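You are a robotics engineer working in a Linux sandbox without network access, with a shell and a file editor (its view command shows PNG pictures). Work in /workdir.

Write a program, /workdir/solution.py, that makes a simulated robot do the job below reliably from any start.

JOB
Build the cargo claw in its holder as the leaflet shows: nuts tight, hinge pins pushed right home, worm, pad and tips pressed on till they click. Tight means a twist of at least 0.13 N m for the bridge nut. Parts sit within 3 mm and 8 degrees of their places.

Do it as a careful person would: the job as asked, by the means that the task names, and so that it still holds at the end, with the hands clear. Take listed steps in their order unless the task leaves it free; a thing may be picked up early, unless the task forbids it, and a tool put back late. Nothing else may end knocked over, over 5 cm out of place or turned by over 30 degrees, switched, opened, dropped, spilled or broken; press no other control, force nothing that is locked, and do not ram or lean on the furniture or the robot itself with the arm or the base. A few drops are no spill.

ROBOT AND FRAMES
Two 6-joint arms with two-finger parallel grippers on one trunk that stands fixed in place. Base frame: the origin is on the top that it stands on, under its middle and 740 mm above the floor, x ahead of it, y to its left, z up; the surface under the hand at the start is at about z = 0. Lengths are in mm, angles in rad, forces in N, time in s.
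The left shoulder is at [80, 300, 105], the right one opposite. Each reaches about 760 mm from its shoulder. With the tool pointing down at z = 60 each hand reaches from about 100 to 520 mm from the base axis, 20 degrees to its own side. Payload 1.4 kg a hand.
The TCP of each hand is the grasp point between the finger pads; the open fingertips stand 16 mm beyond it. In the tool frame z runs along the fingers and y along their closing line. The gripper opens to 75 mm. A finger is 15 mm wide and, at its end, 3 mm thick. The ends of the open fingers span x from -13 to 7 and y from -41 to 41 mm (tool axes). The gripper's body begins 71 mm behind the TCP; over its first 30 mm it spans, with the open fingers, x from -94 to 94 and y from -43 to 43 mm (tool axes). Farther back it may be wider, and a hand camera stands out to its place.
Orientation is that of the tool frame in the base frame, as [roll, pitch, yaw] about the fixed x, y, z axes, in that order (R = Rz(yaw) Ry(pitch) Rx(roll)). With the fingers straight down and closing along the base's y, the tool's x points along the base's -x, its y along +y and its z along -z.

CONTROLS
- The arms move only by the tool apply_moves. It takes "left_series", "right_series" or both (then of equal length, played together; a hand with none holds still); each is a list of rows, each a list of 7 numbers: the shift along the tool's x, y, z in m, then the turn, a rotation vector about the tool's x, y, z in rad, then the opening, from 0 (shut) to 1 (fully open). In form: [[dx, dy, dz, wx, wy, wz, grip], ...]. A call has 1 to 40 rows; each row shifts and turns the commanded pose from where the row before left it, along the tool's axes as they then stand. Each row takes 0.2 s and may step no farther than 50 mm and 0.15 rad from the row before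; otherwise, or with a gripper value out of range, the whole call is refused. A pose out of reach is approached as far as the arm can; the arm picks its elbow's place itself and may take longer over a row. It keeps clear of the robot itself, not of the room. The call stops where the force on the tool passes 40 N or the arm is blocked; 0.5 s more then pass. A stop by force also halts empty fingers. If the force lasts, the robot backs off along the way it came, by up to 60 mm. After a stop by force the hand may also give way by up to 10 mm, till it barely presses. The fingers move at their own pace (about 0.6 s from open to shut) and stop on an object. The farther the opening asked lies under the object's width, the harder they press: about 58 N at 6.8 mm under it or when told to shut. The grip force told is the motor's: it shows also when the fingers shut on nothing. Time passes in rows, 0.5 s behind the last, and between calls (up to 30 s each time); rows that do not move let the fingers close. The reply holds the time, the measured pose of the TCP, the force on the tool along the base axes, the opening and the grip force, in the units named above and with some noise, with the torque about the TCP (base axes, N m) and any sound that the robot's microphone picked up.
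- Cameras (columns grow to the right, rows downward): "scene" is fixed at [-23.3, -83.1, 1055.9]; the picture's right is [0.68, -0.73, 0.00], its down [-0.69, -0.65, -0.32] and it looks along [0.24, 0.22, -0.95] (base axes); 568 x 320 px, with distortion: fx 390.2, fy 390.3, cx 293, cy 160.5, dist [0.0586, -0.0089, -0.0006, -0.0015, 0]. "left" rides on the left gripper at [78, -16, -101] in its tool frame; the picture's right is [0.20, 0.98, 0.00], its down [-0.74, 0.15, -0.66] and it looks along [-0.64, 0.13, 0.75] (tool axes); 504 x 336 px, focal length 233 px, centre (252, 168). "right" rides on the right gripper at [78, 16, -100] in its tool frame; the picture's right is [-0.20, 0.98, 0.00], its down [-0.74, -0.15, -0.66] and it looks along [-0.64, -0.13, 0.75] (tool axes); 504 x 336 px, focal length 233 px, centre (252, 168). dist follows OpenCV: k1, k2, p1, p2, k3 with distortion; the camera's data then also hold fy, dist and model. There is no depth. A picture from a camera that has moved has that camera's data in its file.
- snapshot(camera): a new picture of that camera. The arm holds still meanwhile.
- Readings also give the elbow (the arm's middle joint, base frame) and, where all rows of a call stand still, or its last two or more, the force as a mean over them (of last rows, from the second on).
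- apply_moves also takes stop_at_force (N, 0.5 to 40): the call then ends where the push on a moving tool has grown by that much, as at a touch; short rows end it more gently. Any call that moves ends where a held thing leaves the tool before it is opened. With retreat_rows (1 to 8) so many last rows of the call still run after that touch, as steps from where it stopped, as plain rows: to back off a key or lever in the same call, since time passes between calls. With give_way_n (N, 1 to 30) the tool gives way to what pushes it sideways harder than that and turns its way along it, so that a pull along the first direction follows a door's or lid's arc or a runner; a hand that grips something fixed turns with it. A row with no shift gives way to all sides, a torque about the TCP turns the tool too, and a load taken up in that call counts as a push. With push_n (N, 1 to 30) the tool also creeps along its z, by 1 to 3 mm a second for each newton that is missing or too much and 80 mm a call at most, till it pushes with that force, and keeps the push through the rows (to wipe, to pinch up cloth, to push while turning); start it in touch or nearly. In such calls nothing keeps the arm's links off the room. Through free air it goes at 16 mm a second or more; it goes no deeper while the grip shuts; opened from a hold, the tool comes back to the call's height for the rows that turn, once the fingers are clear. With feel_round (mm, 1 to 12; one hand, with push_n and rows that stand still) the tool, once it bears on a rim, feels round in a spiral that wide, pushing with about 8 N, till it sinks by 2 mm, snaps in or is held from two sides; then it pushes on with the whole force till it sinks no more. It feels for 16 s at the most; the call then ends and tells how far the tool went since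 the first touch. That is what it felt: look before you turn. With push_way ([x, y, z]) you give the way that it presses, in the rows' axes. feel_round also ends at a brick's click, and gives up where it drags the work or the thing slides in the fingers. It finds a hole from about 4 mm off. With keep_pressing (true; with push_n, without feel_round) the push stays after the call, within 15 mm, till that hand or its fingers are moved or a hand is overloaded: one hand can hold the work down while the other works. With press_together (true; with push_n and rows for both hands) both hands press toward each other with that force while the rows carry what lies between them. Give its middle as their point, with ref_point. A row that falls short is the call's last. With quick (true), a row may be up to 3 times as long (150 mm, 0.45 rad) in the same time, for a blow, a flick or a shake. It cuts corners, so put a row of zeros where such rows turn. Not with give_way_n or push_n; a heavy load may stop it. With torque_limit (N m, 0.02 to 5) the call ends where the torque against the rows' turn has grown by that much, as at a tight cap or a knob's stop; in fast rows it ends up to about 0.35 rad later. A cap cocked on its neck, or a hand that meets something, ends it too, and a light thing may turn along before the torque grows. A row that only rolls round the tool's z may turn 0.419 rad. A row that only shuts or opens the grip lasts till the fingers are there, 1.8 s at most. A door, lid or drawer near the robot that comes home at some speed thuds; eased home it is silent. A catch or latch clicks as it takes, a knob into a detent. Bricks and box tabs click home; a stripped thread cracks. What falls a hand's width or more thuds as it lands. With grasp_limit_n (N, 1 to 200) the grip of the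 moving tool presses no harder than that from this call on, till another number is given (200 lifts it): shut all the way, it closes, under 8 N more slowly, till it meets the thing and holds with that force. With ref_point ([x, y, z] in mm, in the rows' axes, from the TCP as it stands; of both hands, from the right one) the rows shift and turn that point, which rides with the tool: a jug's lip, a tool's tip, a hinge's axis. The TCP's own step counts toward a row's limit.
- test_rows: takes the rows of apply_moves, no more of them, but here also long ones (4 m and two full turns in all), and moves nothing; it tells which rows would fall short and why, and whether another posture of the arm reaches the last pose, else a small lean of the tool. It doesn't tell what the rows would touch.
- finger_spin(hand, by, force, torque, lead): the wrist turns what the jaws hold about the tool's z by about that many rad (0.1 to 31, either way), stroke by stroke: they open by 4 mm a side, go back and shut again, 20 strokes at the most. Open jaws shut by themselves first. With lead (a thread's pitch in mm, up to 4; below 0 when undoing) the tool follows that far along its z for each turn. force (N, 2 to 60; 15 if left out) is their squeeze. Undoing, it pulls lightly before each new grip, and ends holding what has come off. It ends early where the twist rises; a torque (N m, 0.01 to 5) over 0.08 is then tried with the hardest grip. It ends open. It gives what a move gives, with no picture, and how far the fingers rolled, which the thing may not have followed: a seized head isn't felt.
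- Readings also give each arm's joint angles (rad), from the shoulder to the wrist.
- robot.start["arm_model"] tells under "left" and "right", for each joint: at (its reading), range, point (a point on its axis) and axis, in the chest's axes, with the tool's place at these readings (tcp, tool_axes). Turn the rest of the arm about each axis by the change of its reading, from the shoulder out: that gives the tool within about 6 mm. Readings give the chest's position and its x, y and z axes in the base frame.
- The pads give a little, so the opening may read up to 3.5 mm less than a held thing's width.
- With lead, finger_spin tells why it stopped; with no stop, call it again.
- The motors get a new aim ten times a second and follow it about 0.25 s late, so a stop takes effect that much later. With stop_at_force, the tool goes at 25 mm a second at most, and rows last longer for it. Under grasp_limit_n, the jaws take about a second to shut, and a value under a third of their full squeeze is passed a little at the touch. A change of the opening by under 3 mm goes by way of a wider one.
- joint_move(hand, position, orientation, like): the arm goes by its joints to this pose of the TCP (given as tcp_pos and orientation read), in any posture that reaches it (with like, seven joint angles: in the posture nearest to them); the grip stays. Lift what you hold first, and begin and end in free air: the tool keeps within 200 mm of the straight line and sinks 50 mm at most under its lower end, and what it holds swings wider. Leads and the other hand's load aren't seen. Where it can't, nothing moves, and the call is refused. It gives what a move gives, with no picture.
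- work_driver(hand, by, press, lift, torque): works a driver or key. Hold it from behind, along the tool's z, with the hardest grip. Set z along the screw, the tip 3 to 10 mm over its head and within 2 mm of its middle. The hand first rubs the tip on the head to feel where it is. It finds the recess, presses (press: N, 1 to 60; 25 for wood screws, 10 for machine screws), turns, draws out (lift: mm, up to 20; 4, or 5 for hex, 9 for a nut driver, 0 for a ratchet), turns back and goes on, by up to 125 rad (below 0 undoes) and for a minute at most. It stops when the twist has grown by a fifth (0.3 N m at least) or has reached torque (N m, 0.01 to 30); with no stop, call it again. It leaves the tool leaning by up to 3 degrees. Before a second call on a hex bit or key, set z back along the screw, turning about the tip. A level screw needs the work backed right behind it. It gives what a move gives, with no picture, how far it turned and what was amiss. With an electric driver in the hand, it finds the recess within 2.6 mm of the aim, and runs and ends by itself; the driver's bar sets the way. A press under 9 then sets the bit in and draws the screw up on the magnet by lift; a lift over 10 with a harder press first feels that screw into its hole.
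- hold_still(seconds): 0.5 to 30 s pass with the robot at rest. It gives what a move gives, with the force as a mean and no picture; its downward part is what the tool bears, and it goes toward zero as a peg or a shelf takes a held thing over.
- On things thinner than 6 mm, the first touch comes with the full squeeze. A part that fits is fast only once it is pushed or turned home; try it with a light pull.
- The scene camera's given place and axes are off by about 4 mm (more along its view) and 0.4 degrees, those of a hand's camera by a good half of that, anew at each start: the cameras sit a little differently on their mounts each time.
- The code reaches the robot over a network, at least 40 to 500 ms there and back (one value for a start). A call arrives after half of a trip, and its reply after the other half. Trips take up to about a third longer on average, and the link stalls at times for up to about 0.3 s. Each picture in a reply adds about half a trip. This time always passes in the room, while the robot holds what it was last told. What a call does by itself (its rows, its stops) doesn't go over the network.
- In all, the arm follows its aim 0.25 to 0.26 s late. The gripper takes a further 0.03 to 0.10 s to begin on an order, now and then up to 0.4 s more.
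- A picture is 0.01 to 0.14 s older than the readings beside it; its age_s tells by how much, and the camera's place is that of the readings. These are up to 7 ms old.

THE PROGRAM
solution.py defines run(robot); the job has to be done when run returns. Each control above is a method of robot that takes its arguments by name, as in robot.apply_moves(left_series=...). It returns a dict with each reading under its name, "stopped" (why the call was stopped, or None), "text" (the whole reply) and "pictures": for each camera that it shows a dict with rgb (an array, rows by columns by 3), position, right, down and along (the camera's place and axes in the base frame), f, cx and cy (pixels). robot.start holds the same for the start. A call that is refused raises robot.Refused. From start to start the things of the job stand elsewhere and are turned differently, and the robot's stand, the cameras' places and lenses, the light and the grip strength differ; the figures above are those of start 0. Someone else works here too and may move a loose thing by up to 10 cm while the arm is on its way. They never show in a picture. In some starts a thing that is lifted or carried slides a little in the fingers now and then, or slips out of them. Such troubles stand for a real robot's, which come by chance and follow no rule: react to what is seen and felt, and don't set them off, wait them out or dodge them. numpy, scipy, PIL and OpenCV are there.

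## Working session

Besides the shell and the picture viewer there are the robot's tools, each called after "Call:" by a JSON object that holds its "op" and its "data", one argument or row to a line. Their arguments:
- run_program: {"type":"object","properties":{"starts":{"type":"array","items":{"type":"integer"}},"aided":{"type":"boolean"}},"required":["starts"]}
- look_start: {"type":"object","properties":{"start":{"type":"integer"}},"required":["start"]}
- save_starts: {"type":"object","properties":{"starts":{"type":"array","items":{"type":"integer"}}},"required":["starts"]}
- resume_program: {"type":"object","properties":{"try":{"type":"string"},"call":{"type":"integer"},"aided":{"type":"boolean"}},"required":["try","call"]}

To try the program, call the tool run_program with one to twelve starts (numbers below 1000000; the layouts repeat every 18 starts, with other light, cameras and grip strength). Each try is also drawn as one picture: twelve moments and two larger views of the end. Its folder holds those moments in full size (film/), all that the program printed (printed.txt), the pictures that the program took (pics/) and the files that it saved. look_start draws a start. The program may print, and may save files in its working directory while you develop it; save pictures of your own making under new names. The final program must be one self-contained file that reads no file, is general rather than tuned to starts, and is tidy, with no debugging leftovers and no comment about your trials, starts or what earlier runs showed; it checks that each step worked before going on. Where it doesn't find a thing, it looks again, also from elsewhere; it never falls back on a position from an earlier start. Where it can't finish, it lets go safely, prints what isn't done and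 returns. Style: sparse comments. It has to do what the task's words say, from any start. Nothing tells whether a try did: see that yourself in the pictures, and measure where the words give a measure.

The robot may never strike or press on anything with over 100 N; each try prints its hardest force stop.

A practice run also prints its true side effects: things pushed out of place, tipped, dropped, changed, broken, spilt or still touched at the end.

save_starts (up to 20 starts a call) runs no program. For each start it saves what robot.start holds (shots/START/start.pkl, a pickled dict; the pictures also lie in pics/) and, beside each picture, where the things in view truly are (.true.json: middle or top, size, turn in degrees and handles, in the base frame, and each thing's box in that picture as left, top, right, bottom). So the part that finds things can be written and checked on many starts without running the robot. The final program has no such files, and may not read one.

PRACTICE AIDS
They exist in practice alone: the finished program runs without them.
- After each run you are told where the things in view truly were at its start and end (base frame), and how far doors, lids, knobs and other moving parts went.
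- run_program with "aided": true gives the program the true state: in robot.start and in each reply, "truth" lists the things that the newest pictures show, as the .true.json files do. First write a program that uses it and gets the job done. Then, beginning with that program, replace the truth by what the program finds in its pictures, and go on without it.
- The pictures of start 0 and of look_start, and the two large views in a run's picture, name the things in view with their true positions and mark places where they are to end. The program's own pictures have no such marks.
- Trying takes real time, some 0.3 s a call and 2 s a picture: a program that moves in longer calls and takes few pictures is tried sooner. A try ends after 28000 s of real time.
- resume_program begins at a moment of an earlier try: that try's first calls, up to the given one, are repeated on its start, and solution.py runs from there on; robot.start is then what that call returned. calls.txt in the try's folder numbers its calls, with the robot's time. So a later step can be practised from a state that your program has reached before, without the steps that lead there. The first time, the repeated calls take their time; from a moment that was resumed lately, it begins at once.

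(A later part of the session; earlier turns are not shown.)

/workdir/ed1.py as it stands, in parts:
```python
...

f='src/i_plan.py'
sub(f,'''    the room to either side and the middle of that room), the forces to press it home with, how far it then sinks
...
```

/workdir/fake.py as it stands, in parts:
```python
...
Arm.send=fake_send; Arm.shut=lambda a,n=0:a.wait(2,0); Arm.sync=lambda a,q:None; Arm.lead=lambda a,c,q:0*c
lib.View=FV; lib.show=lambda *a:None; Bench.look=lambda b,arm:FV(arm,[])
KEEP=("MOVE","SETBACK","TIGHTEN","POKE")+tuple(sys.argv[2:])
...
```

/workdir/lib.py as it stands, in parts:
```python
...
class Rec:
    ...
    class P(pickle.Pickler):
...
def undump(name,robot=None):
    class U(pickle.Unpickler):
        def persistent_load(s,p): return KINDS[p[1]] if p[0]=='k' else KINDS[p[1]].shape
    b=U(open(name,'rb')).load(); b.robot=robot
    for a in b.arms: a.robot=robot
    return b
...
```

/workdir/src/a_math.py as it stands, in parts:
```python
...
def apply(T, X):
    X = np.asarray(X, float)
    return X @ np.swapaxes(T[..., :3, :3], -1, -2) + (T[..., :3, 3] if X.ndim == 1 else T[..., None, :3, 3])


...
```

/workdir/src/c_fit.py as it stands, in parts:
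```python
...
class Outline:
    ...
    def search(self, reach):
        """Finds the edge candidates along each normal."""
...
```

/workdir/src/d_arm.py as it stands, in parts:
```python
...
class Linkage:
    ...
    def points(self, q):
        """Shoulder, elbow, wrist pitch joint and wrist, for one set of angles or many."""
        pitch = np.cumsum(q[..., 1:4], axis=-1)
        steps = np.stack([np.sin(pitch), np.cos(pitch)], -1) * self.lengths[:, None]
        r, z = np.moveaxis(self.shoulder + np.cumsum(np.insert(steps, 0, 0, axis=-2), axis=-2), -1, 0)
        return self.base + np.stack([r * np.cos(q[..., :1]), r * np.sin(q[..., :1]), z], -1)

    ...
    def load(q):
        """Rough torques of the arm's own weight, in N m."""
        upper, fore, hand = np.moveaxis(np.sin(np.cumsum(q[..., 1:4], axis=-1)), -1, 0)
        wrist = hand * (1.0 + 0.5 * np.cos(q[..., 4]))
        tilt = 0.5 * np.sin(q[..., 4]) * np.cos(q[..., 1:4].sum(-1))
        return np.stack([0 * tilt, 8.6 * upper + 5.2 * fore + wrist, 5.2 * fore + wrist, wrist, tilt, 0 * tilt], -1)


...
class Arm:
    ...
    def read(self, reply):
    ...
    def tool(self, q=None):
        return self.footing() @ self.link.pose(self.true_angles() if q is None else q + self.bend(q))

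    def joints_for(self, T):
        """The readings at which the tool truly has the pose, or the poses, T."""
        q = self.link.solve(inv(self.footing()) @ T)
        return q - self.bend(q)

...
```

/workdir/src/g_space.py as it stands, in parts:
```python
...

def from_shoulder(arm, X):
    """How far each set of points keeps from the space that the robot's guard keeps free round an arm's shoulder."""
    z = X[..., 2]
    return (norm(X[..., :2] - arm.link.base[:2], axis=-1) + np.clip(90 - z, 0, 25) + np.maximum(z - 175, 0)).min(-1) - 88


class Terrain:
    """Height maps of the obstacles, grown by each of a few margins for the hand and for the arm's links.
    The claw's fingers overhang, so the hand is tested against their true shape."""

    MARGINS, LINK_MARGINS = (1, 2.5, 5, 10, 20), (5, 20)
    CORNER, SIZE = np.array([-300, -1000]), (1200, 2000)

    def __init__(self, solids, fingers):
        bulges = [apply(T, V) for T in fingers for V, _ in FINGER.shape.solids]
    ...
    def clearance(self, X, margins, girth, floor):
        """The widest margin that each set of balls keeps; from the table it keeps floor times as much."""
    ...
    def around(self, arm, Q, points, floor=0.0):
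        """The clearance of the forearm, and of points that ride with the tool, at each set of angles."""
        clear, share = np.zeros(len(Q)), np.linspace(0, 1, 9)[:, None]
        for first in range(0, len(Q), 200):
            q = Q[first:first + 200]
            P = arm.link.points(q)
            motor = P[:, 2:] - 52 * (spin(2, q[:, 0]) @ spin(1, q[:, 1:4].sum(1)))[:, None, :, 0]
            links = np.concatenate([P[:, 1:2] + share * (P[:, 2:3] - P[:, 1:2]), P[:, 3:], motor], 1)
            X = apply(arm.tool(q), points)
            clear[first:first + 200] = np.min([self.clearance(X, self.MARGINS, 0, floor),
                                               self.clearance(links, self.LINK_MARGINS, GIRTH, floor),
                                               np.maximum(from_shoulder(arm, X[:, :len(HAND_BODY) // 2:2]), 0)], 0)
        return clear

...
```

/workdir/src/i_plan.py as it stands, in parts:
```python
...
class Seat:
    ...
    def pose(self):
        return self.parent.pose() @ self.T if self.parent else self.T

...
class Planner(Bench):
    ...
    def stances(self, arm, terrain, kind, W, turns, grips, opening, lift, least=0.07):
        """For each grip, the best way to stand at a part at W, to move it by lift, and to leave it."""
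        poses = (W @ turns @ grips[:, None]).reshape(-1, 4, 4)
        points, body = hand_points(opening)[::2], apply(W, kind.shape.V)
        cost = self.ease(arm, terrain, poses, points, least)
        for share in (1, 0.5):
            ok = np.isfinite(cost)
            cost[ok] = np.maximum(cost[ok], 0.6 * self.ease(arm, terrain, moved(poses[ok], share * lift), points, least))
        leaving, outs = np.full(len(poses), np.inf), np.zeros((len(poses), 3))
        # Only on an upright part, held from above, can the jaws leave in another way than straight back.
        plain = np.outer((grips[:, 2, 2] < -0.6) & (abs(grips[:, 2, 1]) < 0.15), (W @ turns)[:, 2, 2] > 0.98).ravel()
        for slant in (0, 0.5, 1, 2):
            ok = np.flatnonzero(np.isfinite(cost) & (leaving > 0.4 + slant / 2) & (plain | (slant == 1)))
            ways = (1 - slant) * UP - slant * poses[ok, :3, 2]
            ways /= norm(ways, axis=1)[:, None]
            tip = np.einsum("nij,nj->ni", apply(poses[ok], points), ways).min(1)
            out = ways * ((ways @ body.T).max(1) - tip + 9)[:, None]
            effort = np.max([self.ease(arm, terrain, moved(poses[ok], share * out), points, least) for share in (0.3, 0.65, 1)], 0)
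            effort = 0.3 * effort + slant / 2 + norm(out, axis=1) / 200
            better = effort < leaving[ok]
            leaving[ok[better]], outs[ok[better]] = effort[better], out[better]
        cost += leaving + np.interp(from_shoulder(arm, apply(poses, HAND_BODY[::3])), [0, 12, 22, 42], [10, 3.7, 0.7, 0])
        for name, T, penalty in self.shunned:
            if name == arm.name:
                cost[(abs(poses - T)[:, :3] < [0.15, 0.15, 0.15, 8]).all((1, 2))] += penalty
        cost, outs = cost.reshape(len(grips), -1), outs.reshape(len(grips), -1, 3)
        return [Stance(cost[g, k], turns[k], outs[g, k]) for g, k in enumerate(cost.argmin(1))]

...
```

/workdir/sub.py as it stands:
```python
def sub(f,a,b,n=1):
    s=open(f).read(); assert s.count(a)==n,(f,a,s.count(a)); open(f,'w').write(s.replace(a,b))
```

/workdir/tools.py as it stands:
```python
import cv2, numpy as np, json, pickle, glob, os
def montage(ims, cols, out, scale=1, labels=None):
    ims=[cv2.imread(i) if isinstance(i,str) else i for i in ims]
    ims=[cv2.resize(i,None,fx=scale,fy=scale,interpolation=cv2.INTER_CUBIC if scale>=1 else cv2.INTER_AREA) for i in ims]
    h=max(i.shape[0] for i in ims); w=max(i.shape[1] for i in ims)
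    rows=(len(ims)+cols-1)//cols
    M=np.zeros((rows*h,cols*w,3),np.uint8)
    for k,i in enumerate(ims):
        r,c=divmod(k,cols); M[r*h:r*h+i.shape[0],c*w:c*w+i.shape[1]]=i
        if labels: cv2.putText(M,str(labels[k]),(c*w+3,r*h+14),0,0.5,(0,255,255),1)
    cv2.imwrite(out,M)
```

```bash
cd /workdir && export OMP_NUM_THREADS=1; cat solution_probe*.py 2>/dev/null | head -5; ls -t *.py | head -12; ls runs/020*; cat runs/020*/printed.txt | cut -c1-200 | head -40; cat > t25.py <<'E'
from lib import *
for d in sorted(glob.glob('runs/018_*')+glob.glob('runs/019_*')):
    R=pickle.load(open(d+'/rec.pkl','rb')); b=undump(d+'/end.pkl'); o=[]
    for i,r in enumerate(R):
        k=int(r['h']=='right'); a=b.arms[k]; X=apply(a.link.pose(r['q'][k]),HAND_BODY); n=from_shoulder(a,X[None])[0]
        if n<8:
            j=np.argmin([from_shoulder(a,x[None,None])[0] for x in X]); o.append((round(n),i,r['tag'],HAND_BODY[j].round().astype(int).tolist(),int(X[j,2])))
    print(d,sorted(o)[:3])
E
python t25.py
```

```text
t24.py
t23.py
solution.py
drive.py
drive_drop.py
t22.py
t21.py
fake.py
t20.py
t19.py
t18.py
t17.py
calls.txt
film
film.png
log.txt
pics
printed.txt
solution.py
11.8 [-14.    0.    3.8] lean 40 0.7 [ 0.6   0.3   2.06  1.39 -0.06  0.05] 3 short: row 12 (row 12: the arm would meet the robot's body; short by 21.0 mm and 0.07 rad; no clear posture reaches the las
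11.8 [-14.    0.    3.8] lean 35 0.5 [ 0.6   0.2   2.1   1.36 -0.06  0.05] 3 short: row 12 (row 12: the arm would meet the robot's body; short by 34.0 mm and 0.105 rad; no clear posture reaches the la
11.8 [-14.    0.    3.8] lean 30 0.6 [ 0.61  0.1   2.15  1.33 -0.06  0.06] 3 short: row 12 (row 12: the arm would meet the robot's body; short by 46.0 mm and 0.122 rad; no clear posture reaches the la
11.8 [-14.    0.    3.8] lean 25 1.0 [ 0.61  0.    2.19  1.3  -0.05  0.07] 3 short: row 12 (row 12: the arm would meet the robot's body; short by 57.0 mm and 0.157 rad; no clear posture reaches the la
11.8 [-18.    0.    3.8] lean 40 0.7 [ 0.6   0.29  2.08  1.39 -0.07  0.05] 3 short: row 12 (row 12: the arm would meet the robot's body; short by 27.0 mm and 0.087 rad; no clear posture reaches the la
11.8 [-18.    0.    3.8] lean 35 0.5 [ 0.6   0.19  2.12  1.36 -0.06  0.06] 3 short: row 12 (row 12: the arm would meet the robot's body; short by 40.0 mm and 0.122 rad; no clear posture reaches the la
11.8 [-18.    0.    3.8] lean 30 0.6 [ 0.61  0.09  2.16  1.33 -0.06  0.07] 3 short: row 12 (row 12: the arm would meet the robot's body; short by 52.0 mm and 0.14 rad; no clear posture reaches the las
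11.8 [-18.    0.    3.8] lean 25 1.7 [ 0.62 -0.01  2.2   1.3  -0.05  0.08] 3 short: row 12 (row 12: the arm would meet the robot's body; short by 62.0 mm and 0.157 rad; no clear posture reaches the la
11.8 [-21.    0.    3.8] lean 40 0.7 [ 0.6   0.28  2.09  1.38 -0.07  0.05] 3 short: row 12 (row 12: the arm would meet the robot's body; short by 32.0 mm and 0.105 rad; no clear posture reaches the la
11.8 [-21.    0.    3.8] lean 35 0.5 [ 0.61  0.18  2.13  1.35 -0.06  0.06] 3 short: row 12 (row 12: the arm would meet the robot's body; short by 44.0 mm and 0.14 rad; no clear posture reaches the las
11.8 [-21.    0.    3.8] lean 30 1.0 [ 0.61  0.08  2.17  1.33 -0.06  0.07] 3 short: row 12 (row 12: the arm would meet the robot's body; short by 55.0 mm and 0.157 rad; no clear posture reaches the la
11.8 [-21.    0.    3.8] lean 25 3.8 [ 0.62 -0.02  2.21  1.3  -0.05  0.08] 3 short: row 12 (row 12: the arm would meet the robot's body; short by 66.0 mm and 0.175 rad; no clear posture reaches the la
47.4 [-0.4  0.   3. ] lean 40 0.5 [ 1.57  0.16  2.22  1.3   0.31 -0.42] 3 short: row 12 (row 12: the arm would meet the robot's body; short by 38.0 mm and 0.122 rad; no clear posture reaches the last 
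47.4 [-0.4  0.   3. ] lean 35 0.6 [ 1.55  0.05  2.26  1.28  0.29 -0.47] 3 short: row 12 (row 12: the arm would meet the robot's body; short by 35.0 mm and 0.105 rad; no clear posture reaches the last 
47.4 [-0.4  0.   3. ] lean 30 0.6 [ 1.51 -0.05  2.28  1.26  0.26 -0.52] 3 short: row 12 (row 12: the arm would meet the robot's body; short by 33.0 mm and 0.087 rad; no clear posture reaches the last 
47.4 [-0.4  0.   3. ] lean 25 0.6 [ 1.48 -0.15  2.31  1.25  0.24 -0.58] 3 short: row 12 (row 12: the arm would meet the robot's body; short by 30.0 mm and 0.07 rad; no clear posture reaches the last p
47.4 [-0.4  0.   3. ] lean 20 0.6 [ 1.43 -0.25  2.34  1.24  0.2  -0.64] 3 short: row 12 (row 12: the arm would meet the robot's body; short by 26.0 mm and 0.052 rad; no clear posture reaches the last 
47.4 [-0.4  0.   3. ] lean 15 0.6 [ 1.37 -0.35  2.36  1.24  0.16 -0.71] 3 short: row 12 (row 12: the arm would meet the robot's body; short by 22.0 mm and 0.052 rad; no clear posture reaches the last 
47.4 [-0.4  0.   3. ] lean 10 1.0 [ 1.3  -0.45  2.38  1.24  0.11 -0.79] 3 short: row 12 (row 12: the arm would meet the robot's body; short by 19.0 mm and 0.035 rad; no clear posture reaches the last 
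47.4 [-0.4  0.   3. ] lean 5 1.0 [ 1.22 -0.54  2.4   1.25  0.06 -0.88] 3 short: row 12 (row 12: the arm would meet the robot's body; short by 17.0 mm and 0.035 rad; no clear posture reaches the last p
47.4 [-0.4  0.   3. ] lean 0 1.0 [ 1.11 -0.62  2.41  1.26 -0.01 -0.98] 3 short: row 12 (row 12: the arm would meet the robot's body; short by 24.0 mm and 0.035 rad; no clear posture reaches the last p
47.4 [-0.4  0.   3. ] lean 5 1.0 [ 0.99 -0.69  2.42  1.27 -0.09 -1.1 ] 3 short: row 12 (row 12: the arm would meet the robot's body; short by 29.0 mm and 0.035 rad; no clear posture reaches the last p
47.4 [-0.4  0.   3. ] lean 10 1.0 [ 0.85 -0.73  2.43  1.29 -0.17 -1.24] 3 short: row 12 (row 12: the arm would meet the robot's body; short by 33.0 mm and 0.035 rad; no clear posture reaches the last 
47.4 [-0.4  0.   3. ] lean 15 1.1 [ 0.69 -0.75  2.44  1.32 -0.27 -1.39] 3 short: row 12 (row 12: the arm would meet the robot's body; short by 35.0 mm and 0.035 rad; no clear posture reaches the last 
47.4 [-0.4  0.   3. ] lean 20 1.1 [ 0.53 -0.74  2.44  1.35 -0.36 -1.57] 3 short: row 12 (row 12: the arm would meet the robot's body; short by 34.0 mm and 0.052 rad; no clear posture reaches the last 
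47.4 [-0.4  0.   3. ] lean 25 1.2 [ 0.36 -0.7   2.44  1.39 -0.44 -1.75] 3 short: row 12 (row 12: the arm would meet the robot's body; short by 34.0 mm and 0.052 rad; no clear posture reaches the last 
47.4 [-0.4  0.   3. ] lean 30 1.1 [-0.39 -0.21  2.43  1.26 -0.32  0.59] 2 short: row 12 (row 12: the arm would meet the robot's body; short by 11.0 mm and 0.017 rad; no clear posture reaches the last 
47.4 [-0.4  0.   3. ] lean 25 1.1 [-0.28 -0.3   2.43  1.25 -0.3   0.71] 3 short: row 12 (row 12: the arm would meet the robot's body; short by 18.0 mm and 0.035 rad; no clear posture reaches the last 
47.4 [-0.4  0.   3. ] lean 20 1.1 [-0.21 -0.41  2.44  1.26 -0.26  0.8 ] 3 short: row 12 (row 12: the arm would meet the robot's body; short by 24.0 mm and 0.052 rad; no clear posture reaches the last 
47.4 [-0.4  0.   3. ] lean 15 1.1 [-0.12 -0.51  2.45  1.28 -0.21  0.91] 3 short: row 12 (row 12: the arm would meet the robot's body; short by 26.0 mm and 0.052 rad; no clear posture reaches the last 
47.4 [-0.4  0.   3. ] lean 10 1.0 [-0.02 -0.59  2.45  1.29 -0.15  1.02] 3 short: row 12 (row 12: the arm would meet the robot's body; short by 29.0 mm and 0.052 rad; no clear posture reaches the last 
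47.4 [-0.4  0.   3. ] lean 5 1.0 [ 0.11 -0.66  2.45  1.31 -0.08  1.15] 3 short: row 12 (row 12: the arm would meet the robot's body; short by 28.0 mm and 0.035 rad; no clear posture reaches the last p
47.4 [-0.4  0.   3. ] lean 0 1.7 [ 0.25 -0.71  2.45  1.32 -0.    1.3 ] 3 short: row 12 (row 12: the arm would meet the robot's body; short by 27.0 mm and 0.035 rad; no clear posture reaches the last p
47.4 [-0.4  0.   3. ] lean 5 1.0 [ 0.41 -0.74  2.44  1.34  0.08  1.46] 3 short: row 12 (row 12: the arm would meet the robot's body; short by 25.0 mm and 0.035 rad; no clear posture reaches the last p
47.4 [-0.4  0.   3. ] lean 10 1.0 [ 0.58 -0.73  2.43  1.37  0.17  1.63] 3 short: row 12 (row 12: the arm would meet the robot's body; short by 24.0 mm and 0.035 rad; no clear posture reaches the last 
47.4 [-0.4  0.   3. ] lean 15 1.2 [ 0.75 -0.69  2.42  1.39  0.25  1.8 ] 3 short: row 12 (row 12: the arm would meet the robot's body; short by 22.0 mm and 0.035 rad; no clear posture reaches the last 
47.4 [-0.4  0.   3. ] lean 20 2.0 [ 0.9  -0.64  2.4   1.42  0.31  1.97] 3 short: row 12 (row 12: the arm would meet the robot's body; short by 21.0 mm and 0.035 rad; no clear posture reaches the last 
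runs/018_start0 [(-19, 256, 'sight', [-35, -32, -192], 242), (-11, 52, 'look', [6, 43, -84], 112), (-11, 143, 'look', [102, -33, -93], 146)]
runs/018_start1 [(-21, 46, 'look', [-94, 43, -70], 184), (-19, 261, 'sight', [102, -33, -125], 147), (-15, 262, 'sight', [102, -33, -125], 144)]
runs/018_start11 [(-23, 212, 'look', [70, 33, -93], 110), (-22, 214, 'sight', [70, 33, -93], 116), (-21, 213, 'approach', [70, 33, -93], 93)]
runs/018_start13 [(-22, 177, 'look', [102, 22, -93], 161), (-19, 178, 'approach', [102, 33, -93], 146), (-18, 179, 'sight', [102, 33, -93], 168)]
runs/018_start14 [(-36, 150, 'look', [102, 33, -93], 151), (-34, 152, 'sight', [102, 33, -93], 158), (-32, 151, 'approach', [102, 33, -93], 135)]
runs/018_start15 [(-32, 144, 'approach', [102, 33, -93], 149), (-31, 143, 'look', [102, 33, -93], 164), (-30, 145, 'sight', [102, 33, -93], 171)]
runs/018_start16 [(5, 141, 'sight', [6, 43, -84], 127), (7, 139, 'look', [6, 43, -84], 122), (8, 140, 'approach', [6, 43, -84], 106)]
runs/018_start2 []
runs/018_start3 [(-11, 147, 'look', [102, 11, -93], 152), (-10, 148, 'approach', [102, 22, -93], 136), (-9, 149, 'sight', [102, 22, -93], 158)]
runs/018_start5 [(-35, 183, 'look', [102, 33, -93], 157), (-35, 184, 'approach', [102, 33, -93], 143), (-35, 185, 'sight', [102, 33, -93], 163)]
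runs/018_start7 [(-25, 40, 'approach', [70, 33, -93], 92), (-24, 39, 'look', [70, 33, -93], 116), (-24, 41, 'sight', [70, 33, -93], 114)]
runs/018_start9 [(-17, 113, 'look', [102, 33, -125], 146), (-16, 114, 'approach', [102, 33, -125], 131), (-15, 115, 'sight', [102, 33, -125], 154)]
runs/019_start0 [(-1, 80, 'look', [102, -33, -93], 151), (-1, 81, 'approach', [102, -33, -93], 135), (-1, 94, 'look', [-13, -43, -73], 157)]
runs/019_start1 [(-26, 65, 'look', [102, -6, -93], 205), (-15, 62, 'look', [-94, -43, -70], 189), (1, 109, 'look', [-6, 43, -74], 164)]
runs/019_start11 [(-25, 100, 'sight', [70, 33, -93], 122), (-23, 98, 'look', [70, 33, -93], 118), (-23, 99, 'approach', [70, 33, -93], 100)]
runs/019_start13 [(-20, 112, 'look', [102, 33, -93], 165), (-19, 113, 'approach', [102, 33, -93], 148), (-17, 29, 'look', [102, -6, -93], 180)]
runs/019_start15 [(-32, 78, 'look', [102, 33, -93], 167), (-31, 79, 'approach', [102, 33, -93], 150), (-29, 80, 'sight', [102, 33, -93], 171)]
runs/019_start2 [(6, 68, 'look', [-94, 43, -70], 190)]
runs/019_start3 [(-57, 51, 'look', [102, 33, -93], 177), (-10, 20, 'look', [102, -33, -93], 166), (-7, 89, 'look', [-25, 43, -74], 196)]
runs/019_start4 [(-34, 111, 'look', [102, 33, -93], 166), (-18, 119, 'look', [70, -33, -93], 194)]
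runs/019_start5 [(-40, 61, 'look', [70, 33, -93], 167), (-16, 60, 'look', [6, 43, -70], 151), (-12, 65, 'look', [-94, -43, -70], 196)]
runs/019_start6 []
runs/019_start7 [(-8, 92, 'sight', [102, 33, -93], 143), (-7, 90, 'look', [102, 33, -93], 137), (-7, 91, 'approach', [102, 33, -93], 120)]
runs/019_start9 []
```

```bash
cd /workdir && export OMP_NUM_THREADS=1; cat runs/020*/solution.py; wc -l runs/020*/printed.txt runs/020*/log.txt; head -c 600 runs/020*/log.txt; cat t19.py | head -30
```

```text
import sys; sys.path.insert(0,'/workdir')
from lib import *
def run(robot):
    b=undump('/workdir/runs/019_start0/bench367.pkl',robot); arm=b.arms[0]
    for a in b.arms: a.read(robot.start); a.aim=a.q.copy()
    for a in b.arms[:1]:
        rise = a.link.solve(moved(a.link.pose(a.q), 70 * UP)); a.follow([rise,b.parked(a)])
    part=min(b.loose(PIN),key=lambda p:norm(p.centre()[:2]-[153,364])); T=b.terrain(arm,part)
    for g,w in zip(PIN.grips,PIN.widths):
        P=part.pose()@PIN.turns@g; c=b.ease(arm,T,P,hand_points(w+WIDE)[::2]); k=c.argmin()
        if np.isfinite(c[k]):
            res=[]
            for lead in (16,8,0):
                q = arm.within_limits(arm.joints_for(moved(P[k], lead * unit((arm.link.base - P[k][:3, 3]) * [1, 1, 0]))))
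                above = np.r_[q[0], -0.2, 1.1, 1.6, q[4:]]
                rows = arm.rows([*np.linspace(arm.aim, above, 7)[1:], *np.linspace(above, q, 7)[1:]], 20)
                t=robot.test_rows(left_series=rows)['text']; res.append('short' in t and t[t.index('short'):][:150].replace('\n',' '))
                if not res[-1]: break
            print(w,apply(g,PINCH),'lean %.0f'%angle(g[:3,2],-UP),'%.1f'%c[k],q,len(res),res[0])
  37 runs/020_start0/printed.txt
   0 runs/020_start0/log.txt
  37 total
from lib import *
b=undump('runs/019_start0/bench367.pkl'); arm=b.arms[0]; print(arm.link.limits.T, arm.link.shoulder, arm.link.lengths)
for l in open('runs/020_start0/printed.txt'):
    m=re.search(r'lean (\d+) \S+ \[(.*?)\] (\d) .*short by (\S+) mm',l)
    if not m: continue
    q=np.array(m[2].split(),float); T=arm.link.pose(q); X=apply(T,HAND_BODY); d=norm(X[:,:2]-arm.link.base[:2],axis=1); k=d.argmin()
    J=apply(T,hand_points(20)[len(HAND_BODY):]); dj=norm(J[:,:2]-arm.link.base[:2],axis=1)
    low=d[X[:,2]<70]
    print(l[:4],m[1],m[3],m[4],'near %.0f z %.0f'%(d[k],X[k,2]),HAND_BODY[k].round(),'low %.0f'%(low.min() if len(low) else 0),'jaw %.0f z %.0f'%(dj.min(),J[dj.argmin(),2]))
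```

```bash
cd /workdir && export OMP_NUM_THREADS=1; cat > t26.py <<'E'
from lib import *
b=undump('runs/019_start0/bench367.pkl'); arm=b.arms[0]
BODY=HAND_BODY[HAND_BODY[:,0]<10]; BODY=BODY[(BODY[:,2]>-115)|(BODY[:,0]<-17)]
def feat(a,q):
    T=a.link.pose(q); o=[]
    for c in ([-44,0,-77],[-80,0,-77],[-44,0,-140],[-44,0,-190],[0,0,0],[86,0,-109]):
        p=apply(T,c)-a.link.base; o.append('%3.0f/%3.0f'%(norm(p[:2]),p[2]))
    X=apply(T,BODY); d=norm(X[:,:2]-a.link.base[:2],axis=1); k=d.argmin()
    return from_shoulder(a,X[None])[0],' '.join(o)+' near %.0f z %.0f %s'%(d[k],X[k,2],BODY[k].round().astype(int)),q[1:].round(2)
for i,l in enumerate(open('runs/020_start0/printed.txt')):
    m=re.search(r'lean (\d+) \S+ \[(.*?)\] (\d) .*short by (\S+) mm',l)
    if m and i%2==0: print('REF',m[3],m[4],'%.0f %s %s'%feat(arm,np.array(m[2].split(),float)))
o=[]
for d in sorted(glob.glob('runs/018_*')+glob.glob('runs/019_*')):
    R=pickle.load(open(d+'/rec.pkl','rb')); b=undump(d+'/end.pkl'); oo=[]
    for i,r in enumerate(R):
        k=int(r['h']=='right'); oo.append(feat(b.arms[k],r['q'][k])+(d[5:]+' '+r['tag'],))
    o+=sorted(oo,key=lambda f:f[0])[:2]
for f in sorted(o,key=lambda f:f[0])[:26]: print('OK %.0f %s %s %s'%f)
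E
python t26.py
```

```text
REF 3 21.0 68 183/ 44 212/ 24 218/ 96 247/137 103/  6  95/145 near 139 z 66 [  6 -43 -70] [ 0.3   2.06  1.39 -0.06  0.05]
REF 3 46.0 43 173/ 62 206/ 46 200/118 221/164 102/ 11  70/146 near 126 z 80 [  6 -18 -74] [ 0.1   2.15  1.33 -0.06  0.06]
REF 3 27.0 63 177/ 44 206/ 23 213/ 96 242/136  98/  7  90/146 near 133 z 67 [  6 -43 -70] [ 0.29  2.08  1.39 -0.07  0.05]
REF 3 52.0 40 171/ 62 203/ 46 197/119 219/164  99/ 11  68/146 near 123 z 80 [  6 -18 -74] [ 0.09  2.16  1.33 -0.06  0.07]
REF 3 32.0 62 176/ 44 205/ 23 212/ 96 240/137  97/  6  88/145 near 132 z 66 [  6 -43 -70] [ 0.28  2.09  1.38 -0.07  0.05]
REF 3 55.0 38 168/ 62 201/ 47 195/119 216/164  97/ 11  66/146 near 120 z 80 [  6 -18 -74] [ 0.08  2.17  1.33 -0.06  0.07]
REF 3 38.0 23 157/ 47 181/ 26 186/ 98 210/139 109/  9 102/147 near 95 z 68 [  6  43 -70] [ 0.16  2.22  1.3   0.31 -0.42]
REF 3 33.0 5 153/ 64 179/ 49 172/121 189/166 112/ 12  99/147 near 88 z 76 [  6  43 -70] [-0.05  2.28  1.26  0.26 -0.52]
REF 3 26.0 -7 145/ 77 171/ 67 155/138 164/186 112/ 15 101/142 near 79 z 82 [  6  43 -70] [-0.25  2.34  1.24  0.2  -0.64]
REF 3 19.0 -15 137/ 91 163/ 88 139/154 140/204 115/ 19 109/136 near 73 z 87 [  6  43 -70] [-0.45  2.38  1.24  0.11 -0.79]
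REF 3 24.0 -22 128/102 151/105 122/165 117/215 116/ 23 120/127 near 66 z 103 [  6  43 -84] [-0.62  2.41  1.26 -0.01 -0.98]
REF 3 33.0 -23 120/109 138/117 109/170 102/219 118/ 25 135/113 near 65 z 102 [  6  43 -84] [-0.73  2.43  1.29 -0.17 -1.24]
REF 3 34.0 -23 111/111 124/123 102/169  97/216 116/ 23 148/ 95 near 64 z 230 [ -53   32 -205] [-0.74  2.44  1.35 -0.36 -1.57]
REF 2 11.0 -29 117/ 61 140/ 45 133/117 149/162  95/ 11  91/147 near 53 z 74 [  6 -43 -70] [-0.21  2.43  1.26 -0.32  0.59]
REF 3 24.0 -28 119/ 77 141/ 67 126/137 133/185 106/ 16 111/144 near 60 z 81 [  6 -43 -70] [-0.41  2.44  1.26 -0.26  0.8 ]
REF 3 29.0 -28 114/ 90 133/ 85 114/152 114/202 109/ 20 127/139 near 60 z 101 [  6 -43 -84] [-0.59  2.45  1.29 -0.15  1.02]
REF 3 27.0 -26 110/100 124/101 105/163 101/213 113/ 22 145/129 near 62 z 103 [-14 -43 -84] [-0.71  2.45  1.32 -0.    1.3 ]
REF 3 24.0 -25 107/108 115/114 101/170  98/219 115/ 25 163/118 near 63 z 109 [-34 -43 -84] [-0.73  2.43  1.37  0.17  1.63]
REF 3 21.0 -25 107/110 108/121 106/170 108/218 118/ 24 182/102 near 63 z 119 [-64 -43 -84] [-0.64  2.4   1.42  0.31  1.97]
OK -21 112/217  99/202  93/274  80/319 168/166 187/300 near 46 z 325 [ -53   32 -205] [-0.81  2.05  1.64  0.37 -1.91] 018_start1 look
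OK -19 112/198 120/198  62/236  23/266 176/151 149/217 near 2 z 243 [ -35  -32 -192] [-1.32  2.36  1.19 -0.15  1.45] 018_start0 sight
OK -16 122/132 136/116 139/188 154/233 113/ 82 135/217 near 72 z 151 [  6  43 -70] [-0.35  2.21  1.62  0.32 -0.93] 019_start5 look
OK -15 109/212 101/205  97/273  87/322 150/145 190/268 near 52 z 330 [ -53  -32 -205] [-0.76  2.03  1.69 -0.14  1.89] 019_start1 look
OK -12 105/237  93/220  78/290  60/332 170/193 174/326 near 24 z 337 [ -44  -33 -205] [-0.9   2.01  1.63 -0.41  1.92] 019_start5 look
OK -11 137/138 156/159 117/189 108/229 145/ 50 119/ 88 near 74 z 237 [ -37   32 -205] [-0.73  2.38  1.27 -0.59 -1.24] 018_start0 look
OK -11 144/120 171/128 135/181 128/230 125/ 35 102/122 near 77 z 116 [  6  43 -84] [-0.59  2.34  1.26 -0.18 -0.85] 018_start11 look
OK -10 144/136 171/147 130/196 121/244 130/ 50 100/127 near 78 z 128 [  6  43 -84] [-0.65  2.31  1.3  -0.25 -0.86] 018_start7 look
OK -10 144/132 171/143 131/192 123/240 129/ 45 101/124 near 78 z 125 [  6  43 -84] [-0.64  2.32  1.28 -0.24 -0.86] 018_start7 sight
OK -10 144/124 172/133 131/185 122/233 129/ 38  98/121 near 78 z 117 [  6  43 -84] [-0.64  2.35  1.24 -0.18 -0.81] 018_start15 look
OK -8 145/122 172/133 133/182 124/229 132/ 35 103/111 near 80 z 114 [  6  43 -84] [-0.63  2.36  1.23 -0.27 -0.89] 019_start11 look
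OK -8 143/193 173/194 130/253 122/300 132/119  78/220 near 77 z 185 [  6 -43 -84] [-0.64  2.08  1.53 -0.27  0.5 ] 019_start4 look
OK -7 147/126 173/137 135/186 127/234 131/ 39 103/117 near 81 z 119 [  6  43 -84] [-0.61  2.33  1.26 -0.26 -0.88] 019_start11 sight
OK -7 147/123 175/131 139/185 134/233 125/ 39 103/127 near 81 z 121 [  6  43 -84] [-0.56  2.31  1.28 -0.19 -0.84] 018_start11 sight
OK -7 101/209 111/211  89/270  79/319 119/130 154/230 near 44 z 327 [ -37   32 -205] [-0.81  2.05  1.69 -0.06 -1.51] 019_start3 look
OK -6 105/205 109/205  93/266  83/315 130/128 169/233 near 47 z 323 [ -44  -33 -205] [-0.79  2.06  1.67  0.04  1.66] 019_start3 look
OK -6 147/ 92 172/ 79 164/151 179/198 109/ 36 107/168 near 82 z 105 [  6  43 -70] [-0.18  2.24  1.39  0.2  -0.64] 018_start14 look
OK -5 148/ 98 173/ 86 165/157 180/204 110/ 42 107/174 near 83 z 110 [  6  43 -70] [-0.2   2.22  1.41  0.2  -0.64] 018_start14 sight
OK -1 134/156 148/158 145/218 153/267 116/ 78 166/181 near 87 z 158 [-13 -43 -73] [-0.43  2.11  1.62  0.08  1.37] 019_start0 look
OK -1 135/157 148/159 145/219 153/268 117/ 79 166/182 near 87 z 159 [-13 -43 -73] [-0.43  2.11  1.62  0.08  1.37] 019_start0 look
OK -0 137/128 151/136 131/190 127/238 134/ 44 158/132 near 88 z 123 [  6 -43 -84] [-0.59  2.3   1.35  0.2   1.38] 018_start3 look
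OK -0 137/131 152/139 133/193 131/242 132/ 47 159/136 near 88 z 116 [  0 -43 -71] [-0.56  2.27  1.39  0.2   1.38] 018_start3 sight
OK 1 125/206 140/212 112/268 101/316 134/125 150/218 near 66 z 324 [ -35   32 -205] [-0.72  2.04  1.61 -0.11 -1.33] 019_start13 look
OK 1 136/145 147/127 152/200 167/243 133/101 149/238 near 89 z 165 [ -6  43 -74] [-0.3   2.14  1.66  0.41 -0.97] 019_start1 look
OK 3 156/122 187/124 153/184 151/234 127/ 42  92/145 near 91 z 125 [  6  43 -84] [-0.46  2.26  1.29 -0.04 -0.65] 019_start15 sight
OK 3 157/120 187/124 152/183 147/233 132/ 39  96/139 near 91 z 121 [  6  43 -84] [-0.49  2.28  1.26 -0.04 -0.68] 019_start15 look
```

```bash
cd /workdir && export OMP_NUM_THREADS=1; cat > t26.py <<'E'
from lib import *
b=undump('runs/019_start0/bench367.pkl'); arm=b.arms[0]
HP=HAND_BODY
def seg(X,a,b):
    t=np.clip((X-a)@(b-a)/((b-a)@(b-a)),0,1); return norm(X-a-t[:,None]*(b-a),axis=1),t
def feat(a,q):
    T=a.link.pose(q); P=a.link.points(q); X=apply(T,HP); o=[]; v=[]
    for name,m in (('cam',HP[:,0]>20),('body',HP[:,0]<=20)):
        for A,B in ((P[0],P[1]),(a.link.base,a.link.base+[0,0,80])):
            d,t=seg(X[m],A,B); k=d.argmin(); v.append(d[k]); o.append('%3.0f t%.2f %-15s'%(d[k],t[k],HP[m][k].round().astype(int)))
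    return v,' | '.join(o),q[1:3].round(2)
for i,l in enumerate(open('runs/020_start0/printed.txt')):
    m=re.search(r'lean (\d+) \S+ \[(.*?)\] (\d) .*short by (\S+) mm',l)
    if m and i%2==0: print('REF',m[3],m[4],*feat(arm,np.array(m[2].split(),float))[1:])
O=[]
for d in sorted(glob.glob('runs/018_*')+glob.glob('runs/019_*')):
    R=pickle.load(open(d+'/rec.pkl','rb')); b=undump(d+'/end.pkl'); O.append([])
    for i,r in enumerate(R):
        k=int(r['h']=='right'); O[-1].append(feat(b.arms[k],r['q'][k])+(d[5:]+' '+r['tag'],))
for j in range(4):
    print(j)
    for f in sorted([min(o,key=lambda f:f[0][j]) for o in O],key=lambda f:f[0][j])[:5]: print('OK        ',*f[1:])
E
python t26.py
```

```text
REF 3 21.0  38 t0.19 [102 -16 -93]   |  94 t1.00 [102 -16 -93]   | 124 t0.18 [  20   -6 -116] | 139 t0.83 [  6 -43 -70]   [0.3  2.06]
REF 3 46.0  24 t0.13 [102 -16 -93]   |  75 t1.00 [102 -16 -93]   | 109 t0.00 [  6 -18 -74]   | 126 t1.00 [  6 -18 -74]   [0.1  2.15]
REF 3 27.0  34 t0.18 [102 -16 -93]   |  91 t1.00 [102 -16 -93]   | 119 t0.00 [  6 -18 -74]   | 133 t0.83 [  6 -43 -70]   [0.29 2.08]
REF 3 52.0  21 t0.13 [102 -16 -93]   |  73 t1.00 [102 -16 -93]   | 106 t0.00 [  6 -18 -74]   | 123 t1.00 [  6 -18 -74]   [0.09 2.16]
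REF 3 32.0  33 t0.18 [102 -16 -93]   |  88 t1.00 [102 -16 -93]   | 117 t0.00 [  6 -18 -74]   | 132 t0.82 [  6 -43 -70]   [0.28 2.09]
REF 3 55.0  19 t0.13 [102 -16 -93]   |  72 t1.00 [102 -16 -93]   | 104 t0.00 [  6 -18 -74]   | 120 t1.00 [  6 -18 -74]   [0.08 2.17]
REF 3 38.0  48 t0.26 [ 102   33 -125] |  87 t1.00 [ 70  33 -93]   |  83 t0.00 [  6  43 -70]   |  95 t0.85 [  6  43 -70]   [0.16 2.22]
REF 3 33.0  56 t0.15 [  84   33 -111] |  82 t1.00 [ 70  33 -93]   |  74 t0.00 [  6  43 -84]   |  88 t0.95 [  6  43 -70]   [-0.05  2.28]
REF 3 26.0  60 t0.04 [ 70  33 -93]   |  79 t1.00 [ 70  33 -93]   |  62 t0.00 [  6  43 -84]   |  79 t1.00 [  6  43 -70]   [-0.25  2.34]
REF 3 19.0  68 t0.02 [ 70  33 -93]   |  82 t1.00 [ 70  33 -93]   |  53 t0.00 [  6  43 -84]   |  73 t1.00 [  6  43 -70]   [-0.45  2.38]
REF 3 24.0  75 t0.02 [  22   22 -125] |  89 t1.00 [ 70  33 -93]   |  47 t0.00 [  6  43 -84]   |  68 t1.00 [  6  43 -70]   [-0.62  2.41]
REF 3 33.0  78 t0.00 [  22   22 -125] |  99 t1.00 [ 70  33 -93]   |  46 t0.00 [  6  43 -84]   |  67 t1.00 [  6  43 -70]   [-0.73  2.43]
REF 3 34.0  82 t0.00 [  22   22 -125] | 108 t1.00 [  22   22 -125] |  47 t0.00 [-19  43 -74]   |  66 t1.00 [ -6  43 -74]   [-0.74  2.44]
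REF 2 11.0  49 t0.17 [  70  -33 -125] |  73 t1.00 [ 70 -33 -93]   |  42 t0.00 [  6 -43 -84]   |  53 t0.93 [  6 -43 -70]   [-0.21  2.43]
REF 3 24.0  68 t0.06 [  22  -22 -125] |  89 t1.00 [ 70 -33 -93]   |  44 t0.00 [  6 -43 -84]   |  60 t1.00 [  6 -43 -70]   [-0.41  2.44]
REF 3 29.0  75 t0.04 [  22  -22 -125] | 101 t1.00 [ 70 -33 -93]   |  44 t0.00 [-14 -43 -84]   |  61 t1.00 [  6 -43 -70]   [-0.59  2.45]
REF 3 27.0  85 t0.00 [  22  -22 -125] | 110 t1.00 [  22  -22 -125] |  43 t0.00 [-24 -43 -84]   |  64 t1.00 [-13 -43 -73]   [-0.71  2.45]
REF 3 24.0  96 t0.00 [  22  -22 -125] | 121 t1.00 [  22  -22 -125] |  43 t0.00 [-34 -43 -84]   |  67 t1.00 [-38 -43 -74]   [-0.73  2.43]
REF 3 21.0 109 t0.00 [  22  -22 -125] | 134 t1.00 [  22  -22 -125] |  45 t0.00 [-50 -43 -74]   |  69 t1.00 [-50 -43 -74]   [-0.64  2.4 ]
0
OK          28 t0.19 [102  33 -93]   |  89 t1.00 [102  33 -93]   | 109 t0.00 [  6  43 -70]   | 126 t1.00 [  6  43 -70]   [0.17 2.09] 018_start15 approach
OK          28 t0.19 [102  33 -93]   |  90 t1.00 [102  33 -93]   | 109 t0.00 [  6  43 -70]   | 126 t1.00 [  6  43 -70]   [0.17 2.09] 019_start15 approach
OK          32 t0.16 [102  33 -93]   |  82 t1.00 [102  33 -93]   |  99 t0.00 [  6  43 -70]   | 115 t0.98 [  6  43 -70]   [0.12 2.14] 018_start5 approach
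OK          33 t0.25 [102  33 -93]   | 101 t1.00 [102  33 -93]   | 109 t0.02 [  6  43 -70]   | 138 t1.00 [  6  43 -70]   [-0.36  2.04] 019_start3 look
OK          35 t0.17 [102  33 -93]   |  88 t1.00 [102  33 -93]   | 109 t0.00 [  6  43 -70]   | 130 t1.00 [  6  43 -70]   [-0.03  2.1 ] 018_start14 look
1
OK          53 t0.00 [ 70  33 -93]   |  64 t1.00 [ 70  33 -93]   |  58 t0.00 [  6  43 -84]   |  82 t1.00 [  6  43 -84]   [-0.64  2.4 ] 018_start7 approach
OK          57 t0.00 [ 70  33 -93]   |  67 t1.00 [ 70  33 -93]   |  62 t0.00 [  6  43 -84]   |  83 t1.00 [  6  43 -84]   [-0.6   2.41] 019_start11 approach
OK          50 t0.00 [ 70  33 -93]   |  68 t1.00 [ 84  33 -93]   |  72 t0.00 [  6  43 -84]   |  94 t1.00 [  6  43 -70]   [-0.45  2.33] 019_start15 approach
OK          51 t0.00 [ 70  33 -93]   |  68 t1.00 [ 70  33 -93]   |  59 t0.00 [  6  43 -84]   |  84 t1.00 [  6  43 -70]   [-0.64  2.35] 018_start15 look
OK          57 t0.00 [ 70  33 -93]   |  69 t1.00 [ 70  33 -93]   |  61 t0.00 [  6  43 -84]   |  83 t1.00 [  6  43 -70]   [-0.55  2.39] 018_start11 approach
2
OK          53 t0.00 [ 70  33 -93]   |  64 t1.00 [ 70  33 -93]   |  58 t0.00 [  6  43 -84]   |  82 t1.00 [  6  43 -84]   [-0.64  2.4 ] 018_start7 approach
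OK          68 t0.00 [ 70  33 -93]   |  81 t1.00 [ 70  33 -93]   |  59 t0.00 [  6  43 -84]   |  84 t1.00 [  6  43 -84]   [-0.73  2.38] 018_start0 look
OK          55 t0.00 [ 70  33 -93]   |  72 t1.00 [ 70  33 -93]   |  59 t0.00 [  6  43 -84]   |  83 t1.00 [  6  43 -70]   [-0.59  2.34] 018_start11 look
OK          51 t0.00 [ 70  33 -93]   |  68 t1.00 [ 70  33 -93]   |  59 t0.00 [  6  43 -84]   |  84 t1.00 [  6  43 -70]   [-0.64  2.35] 018_start15 look
OK          54 t0.00 [ 70  33 -93]   |  70 t1.00 [ 70  33 -93]   |  61 t0.00 [  6  43 -84]   |  85 t1.00 [  6  43 -70]   [-0.63  2.36] 019_start11 look
3
OK          53 t0.00 [ 70  33 -93]   |  64 t1.00 [ 70  33 -93]   |  58 t0.00 [  6  43 -84]   |  82 t1.00 [  6  43 -84]   [-0.64  2.4 ] 018_start7 approach
OK          55 t0.00 [ 70  33 -93]   |  72 t1.00 [ 70  33 -93]   |  59 t0.00 [  6  43 -84]   |  83 t1.00 [  6  43 -70]   [-0.59  2.34] 018_start11 look
OK          64 t0.09 [ 70  33 -93]   |  91 t1.00 [ 70  33 -93]   |  65 t0.00 [  6  43 -70]   |  83 t1.00 [  6  43 -70]   [-0.15  2.28] 018_start14 approach
OK          57 t0.00 [ 70  33 -93]   |  67 t1.00 [ 70  33 -93]   |  62 t0.00 [  6  43 -84]   |  83 t1.00 [  6  43 -84]   [-0.6   2.41] 019_start11 approach
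OK          68 t0.00 [ 70  33 -93]   |  81 t1.00 [ 70  33 -93]   |  59 t0.00 [  6  43 -84]   |  84 t1.00 [  6  43 -84]   [-0.73  2.38] 018_start0 look
```

```bash
cd /workdir && python - <<'E'
from sub import sub
s=open('src/g_space.py').read()
a=s.index('def from_shoulder'); b=s.index('class Terrain')
s=s[:a]+'''def from_upper_arm(arm, Q):
    """How much nearer the robot's guard would let the hand come to its own upper arm, at each set of angles."""
    points = HAND_BODY[::3]
    shoulder, elbow = np.moveaxis(arm.link.points(Q)[:, :2, None], 1, 0)
    X, way = apply(arm.link.pose(Q), points) - shoulder, (elbow - shoulder) / arm.link.lengths[0]
    gaps = norm(X - np.maximum((X * way).sum(-1, keepdims=True), 0) * way, axis=2)
    return (gaps - np.where(points[:, 0] > 20, 26, 55)).min(1)


'''+s[b:]
s=s.replace('''            X = apply(arm.tool(q), points)
            clear[first:first + 200] = np.min([self.clearance(X, self.MARGINS, 0, floor),''','''            clear[first:first + 200] = np.min([self.clearance(apply(arm.tool(q), points), self.MARGINS, 0, floor),''')
s=s.replace("np.maximum(from_shoulder(arm, X[:, :len(HAND_BODY) // 2:2]), 0)], 0)","np.maximum(from_upper_arm(arm, q), 0)], 0)")
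open('src/g_space.py','w').write(s)
sub('src/i_plan.py','''        cost += leaving + np.interp(from_shoulder(arm, apply(poses, HAND_BODY[::3])), [0, 12, 22, 42], [10, 3.7, 0.7, 0])
''','''        ok = np.isfinite(cost)
        cost[ok] += leaving[ok] + np.interp(from_upper_arm(arm, arm.joints_for(poses[ok])), [0, 8, 18, 35], [8, 2.5, 0.5, 0])
''')
E
cat >> fake.py <<'E'
E
sed -i 's/^lib.View=FV;/Bench.recover=lambda b,k,n:None\nlib.View=FV;/' fake.py
export OMP_NUM_THREADS=1; (timeout 560 python fake.py 1,6,0 > /tmp/a.txt 2>&1 & timeout 560 python fake.py 8,12,5 > /tmp/b.txt 2>&1; wait); cat /tmp/a.txt /tmp/b.txt | sed -E 's/(lean [0-9]+).*/\1/' | awk '!/^MOVE/ || $5>7.5' | grep -v -E "^TIGHTEN|^POKE|^ " | cut -c1-110
```

```text
===== 1
clock 1304.8000000000002 cpu 157.54792714118958 rss 222.912
===== 6
MOVE 104 bridge right 8.2 [ 162. -288.    9.] -> [125. 125.   1.] lean 35
MOVE 615 finger left 8.3 [397. 127.  60.] -> [ 124. -136.    1.] lean 30
clock 1262.3000000000018 cpu 123.83337664604187 rss 234.064
===== 0
MOVE 904 pin left 10.0 [150. 360.   6.] -> [185. -75.   6.] lean 30
clock 1406.499999999999 cpu 155.78359842300415 rss 254.924
===== 8
MOVE 112 bridge left 8.7 [  45. -117.    9.] -> [329. 133.  77.] lean 25
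MOVE 825 pin left 9.0 [167. 237.   6.] -> [225. -35.   6.] lean 25
MOVE 907 pin left 13.5 [149. 284.   6.] -> [325. -35.   6.] lean 40
clock 1347.4000000000008 cpu 167.74301505088806 rss 236.284
===== 12
MOVE 4 servo right 8.4 [ 318. -221.   22.] -> [195. -15.   1.] lean 10
MOVE 823 pin left 10.3 [152. 246.   6.] -> [125. -15.   6.] lean 20
clock 1280.4 cpu 120.28589487075806 rss 236.284
===== 5
MOVE 844 pin left 9.7 [170. 252.   6.] -> [205. 165.   6.] lean 30
clock 1366.9999999999993 cpu 135.98630237579346 rss 236.284
```

```bash
cd /workdir && rm -rf bak/src_021 && cp -r src bak/src_021 && cp drive.py solution.py && pgrep -a python | head; df -h /workdir | tail -1
```

```text
/dev/vda        252G  8.7G   73G  11% /
```

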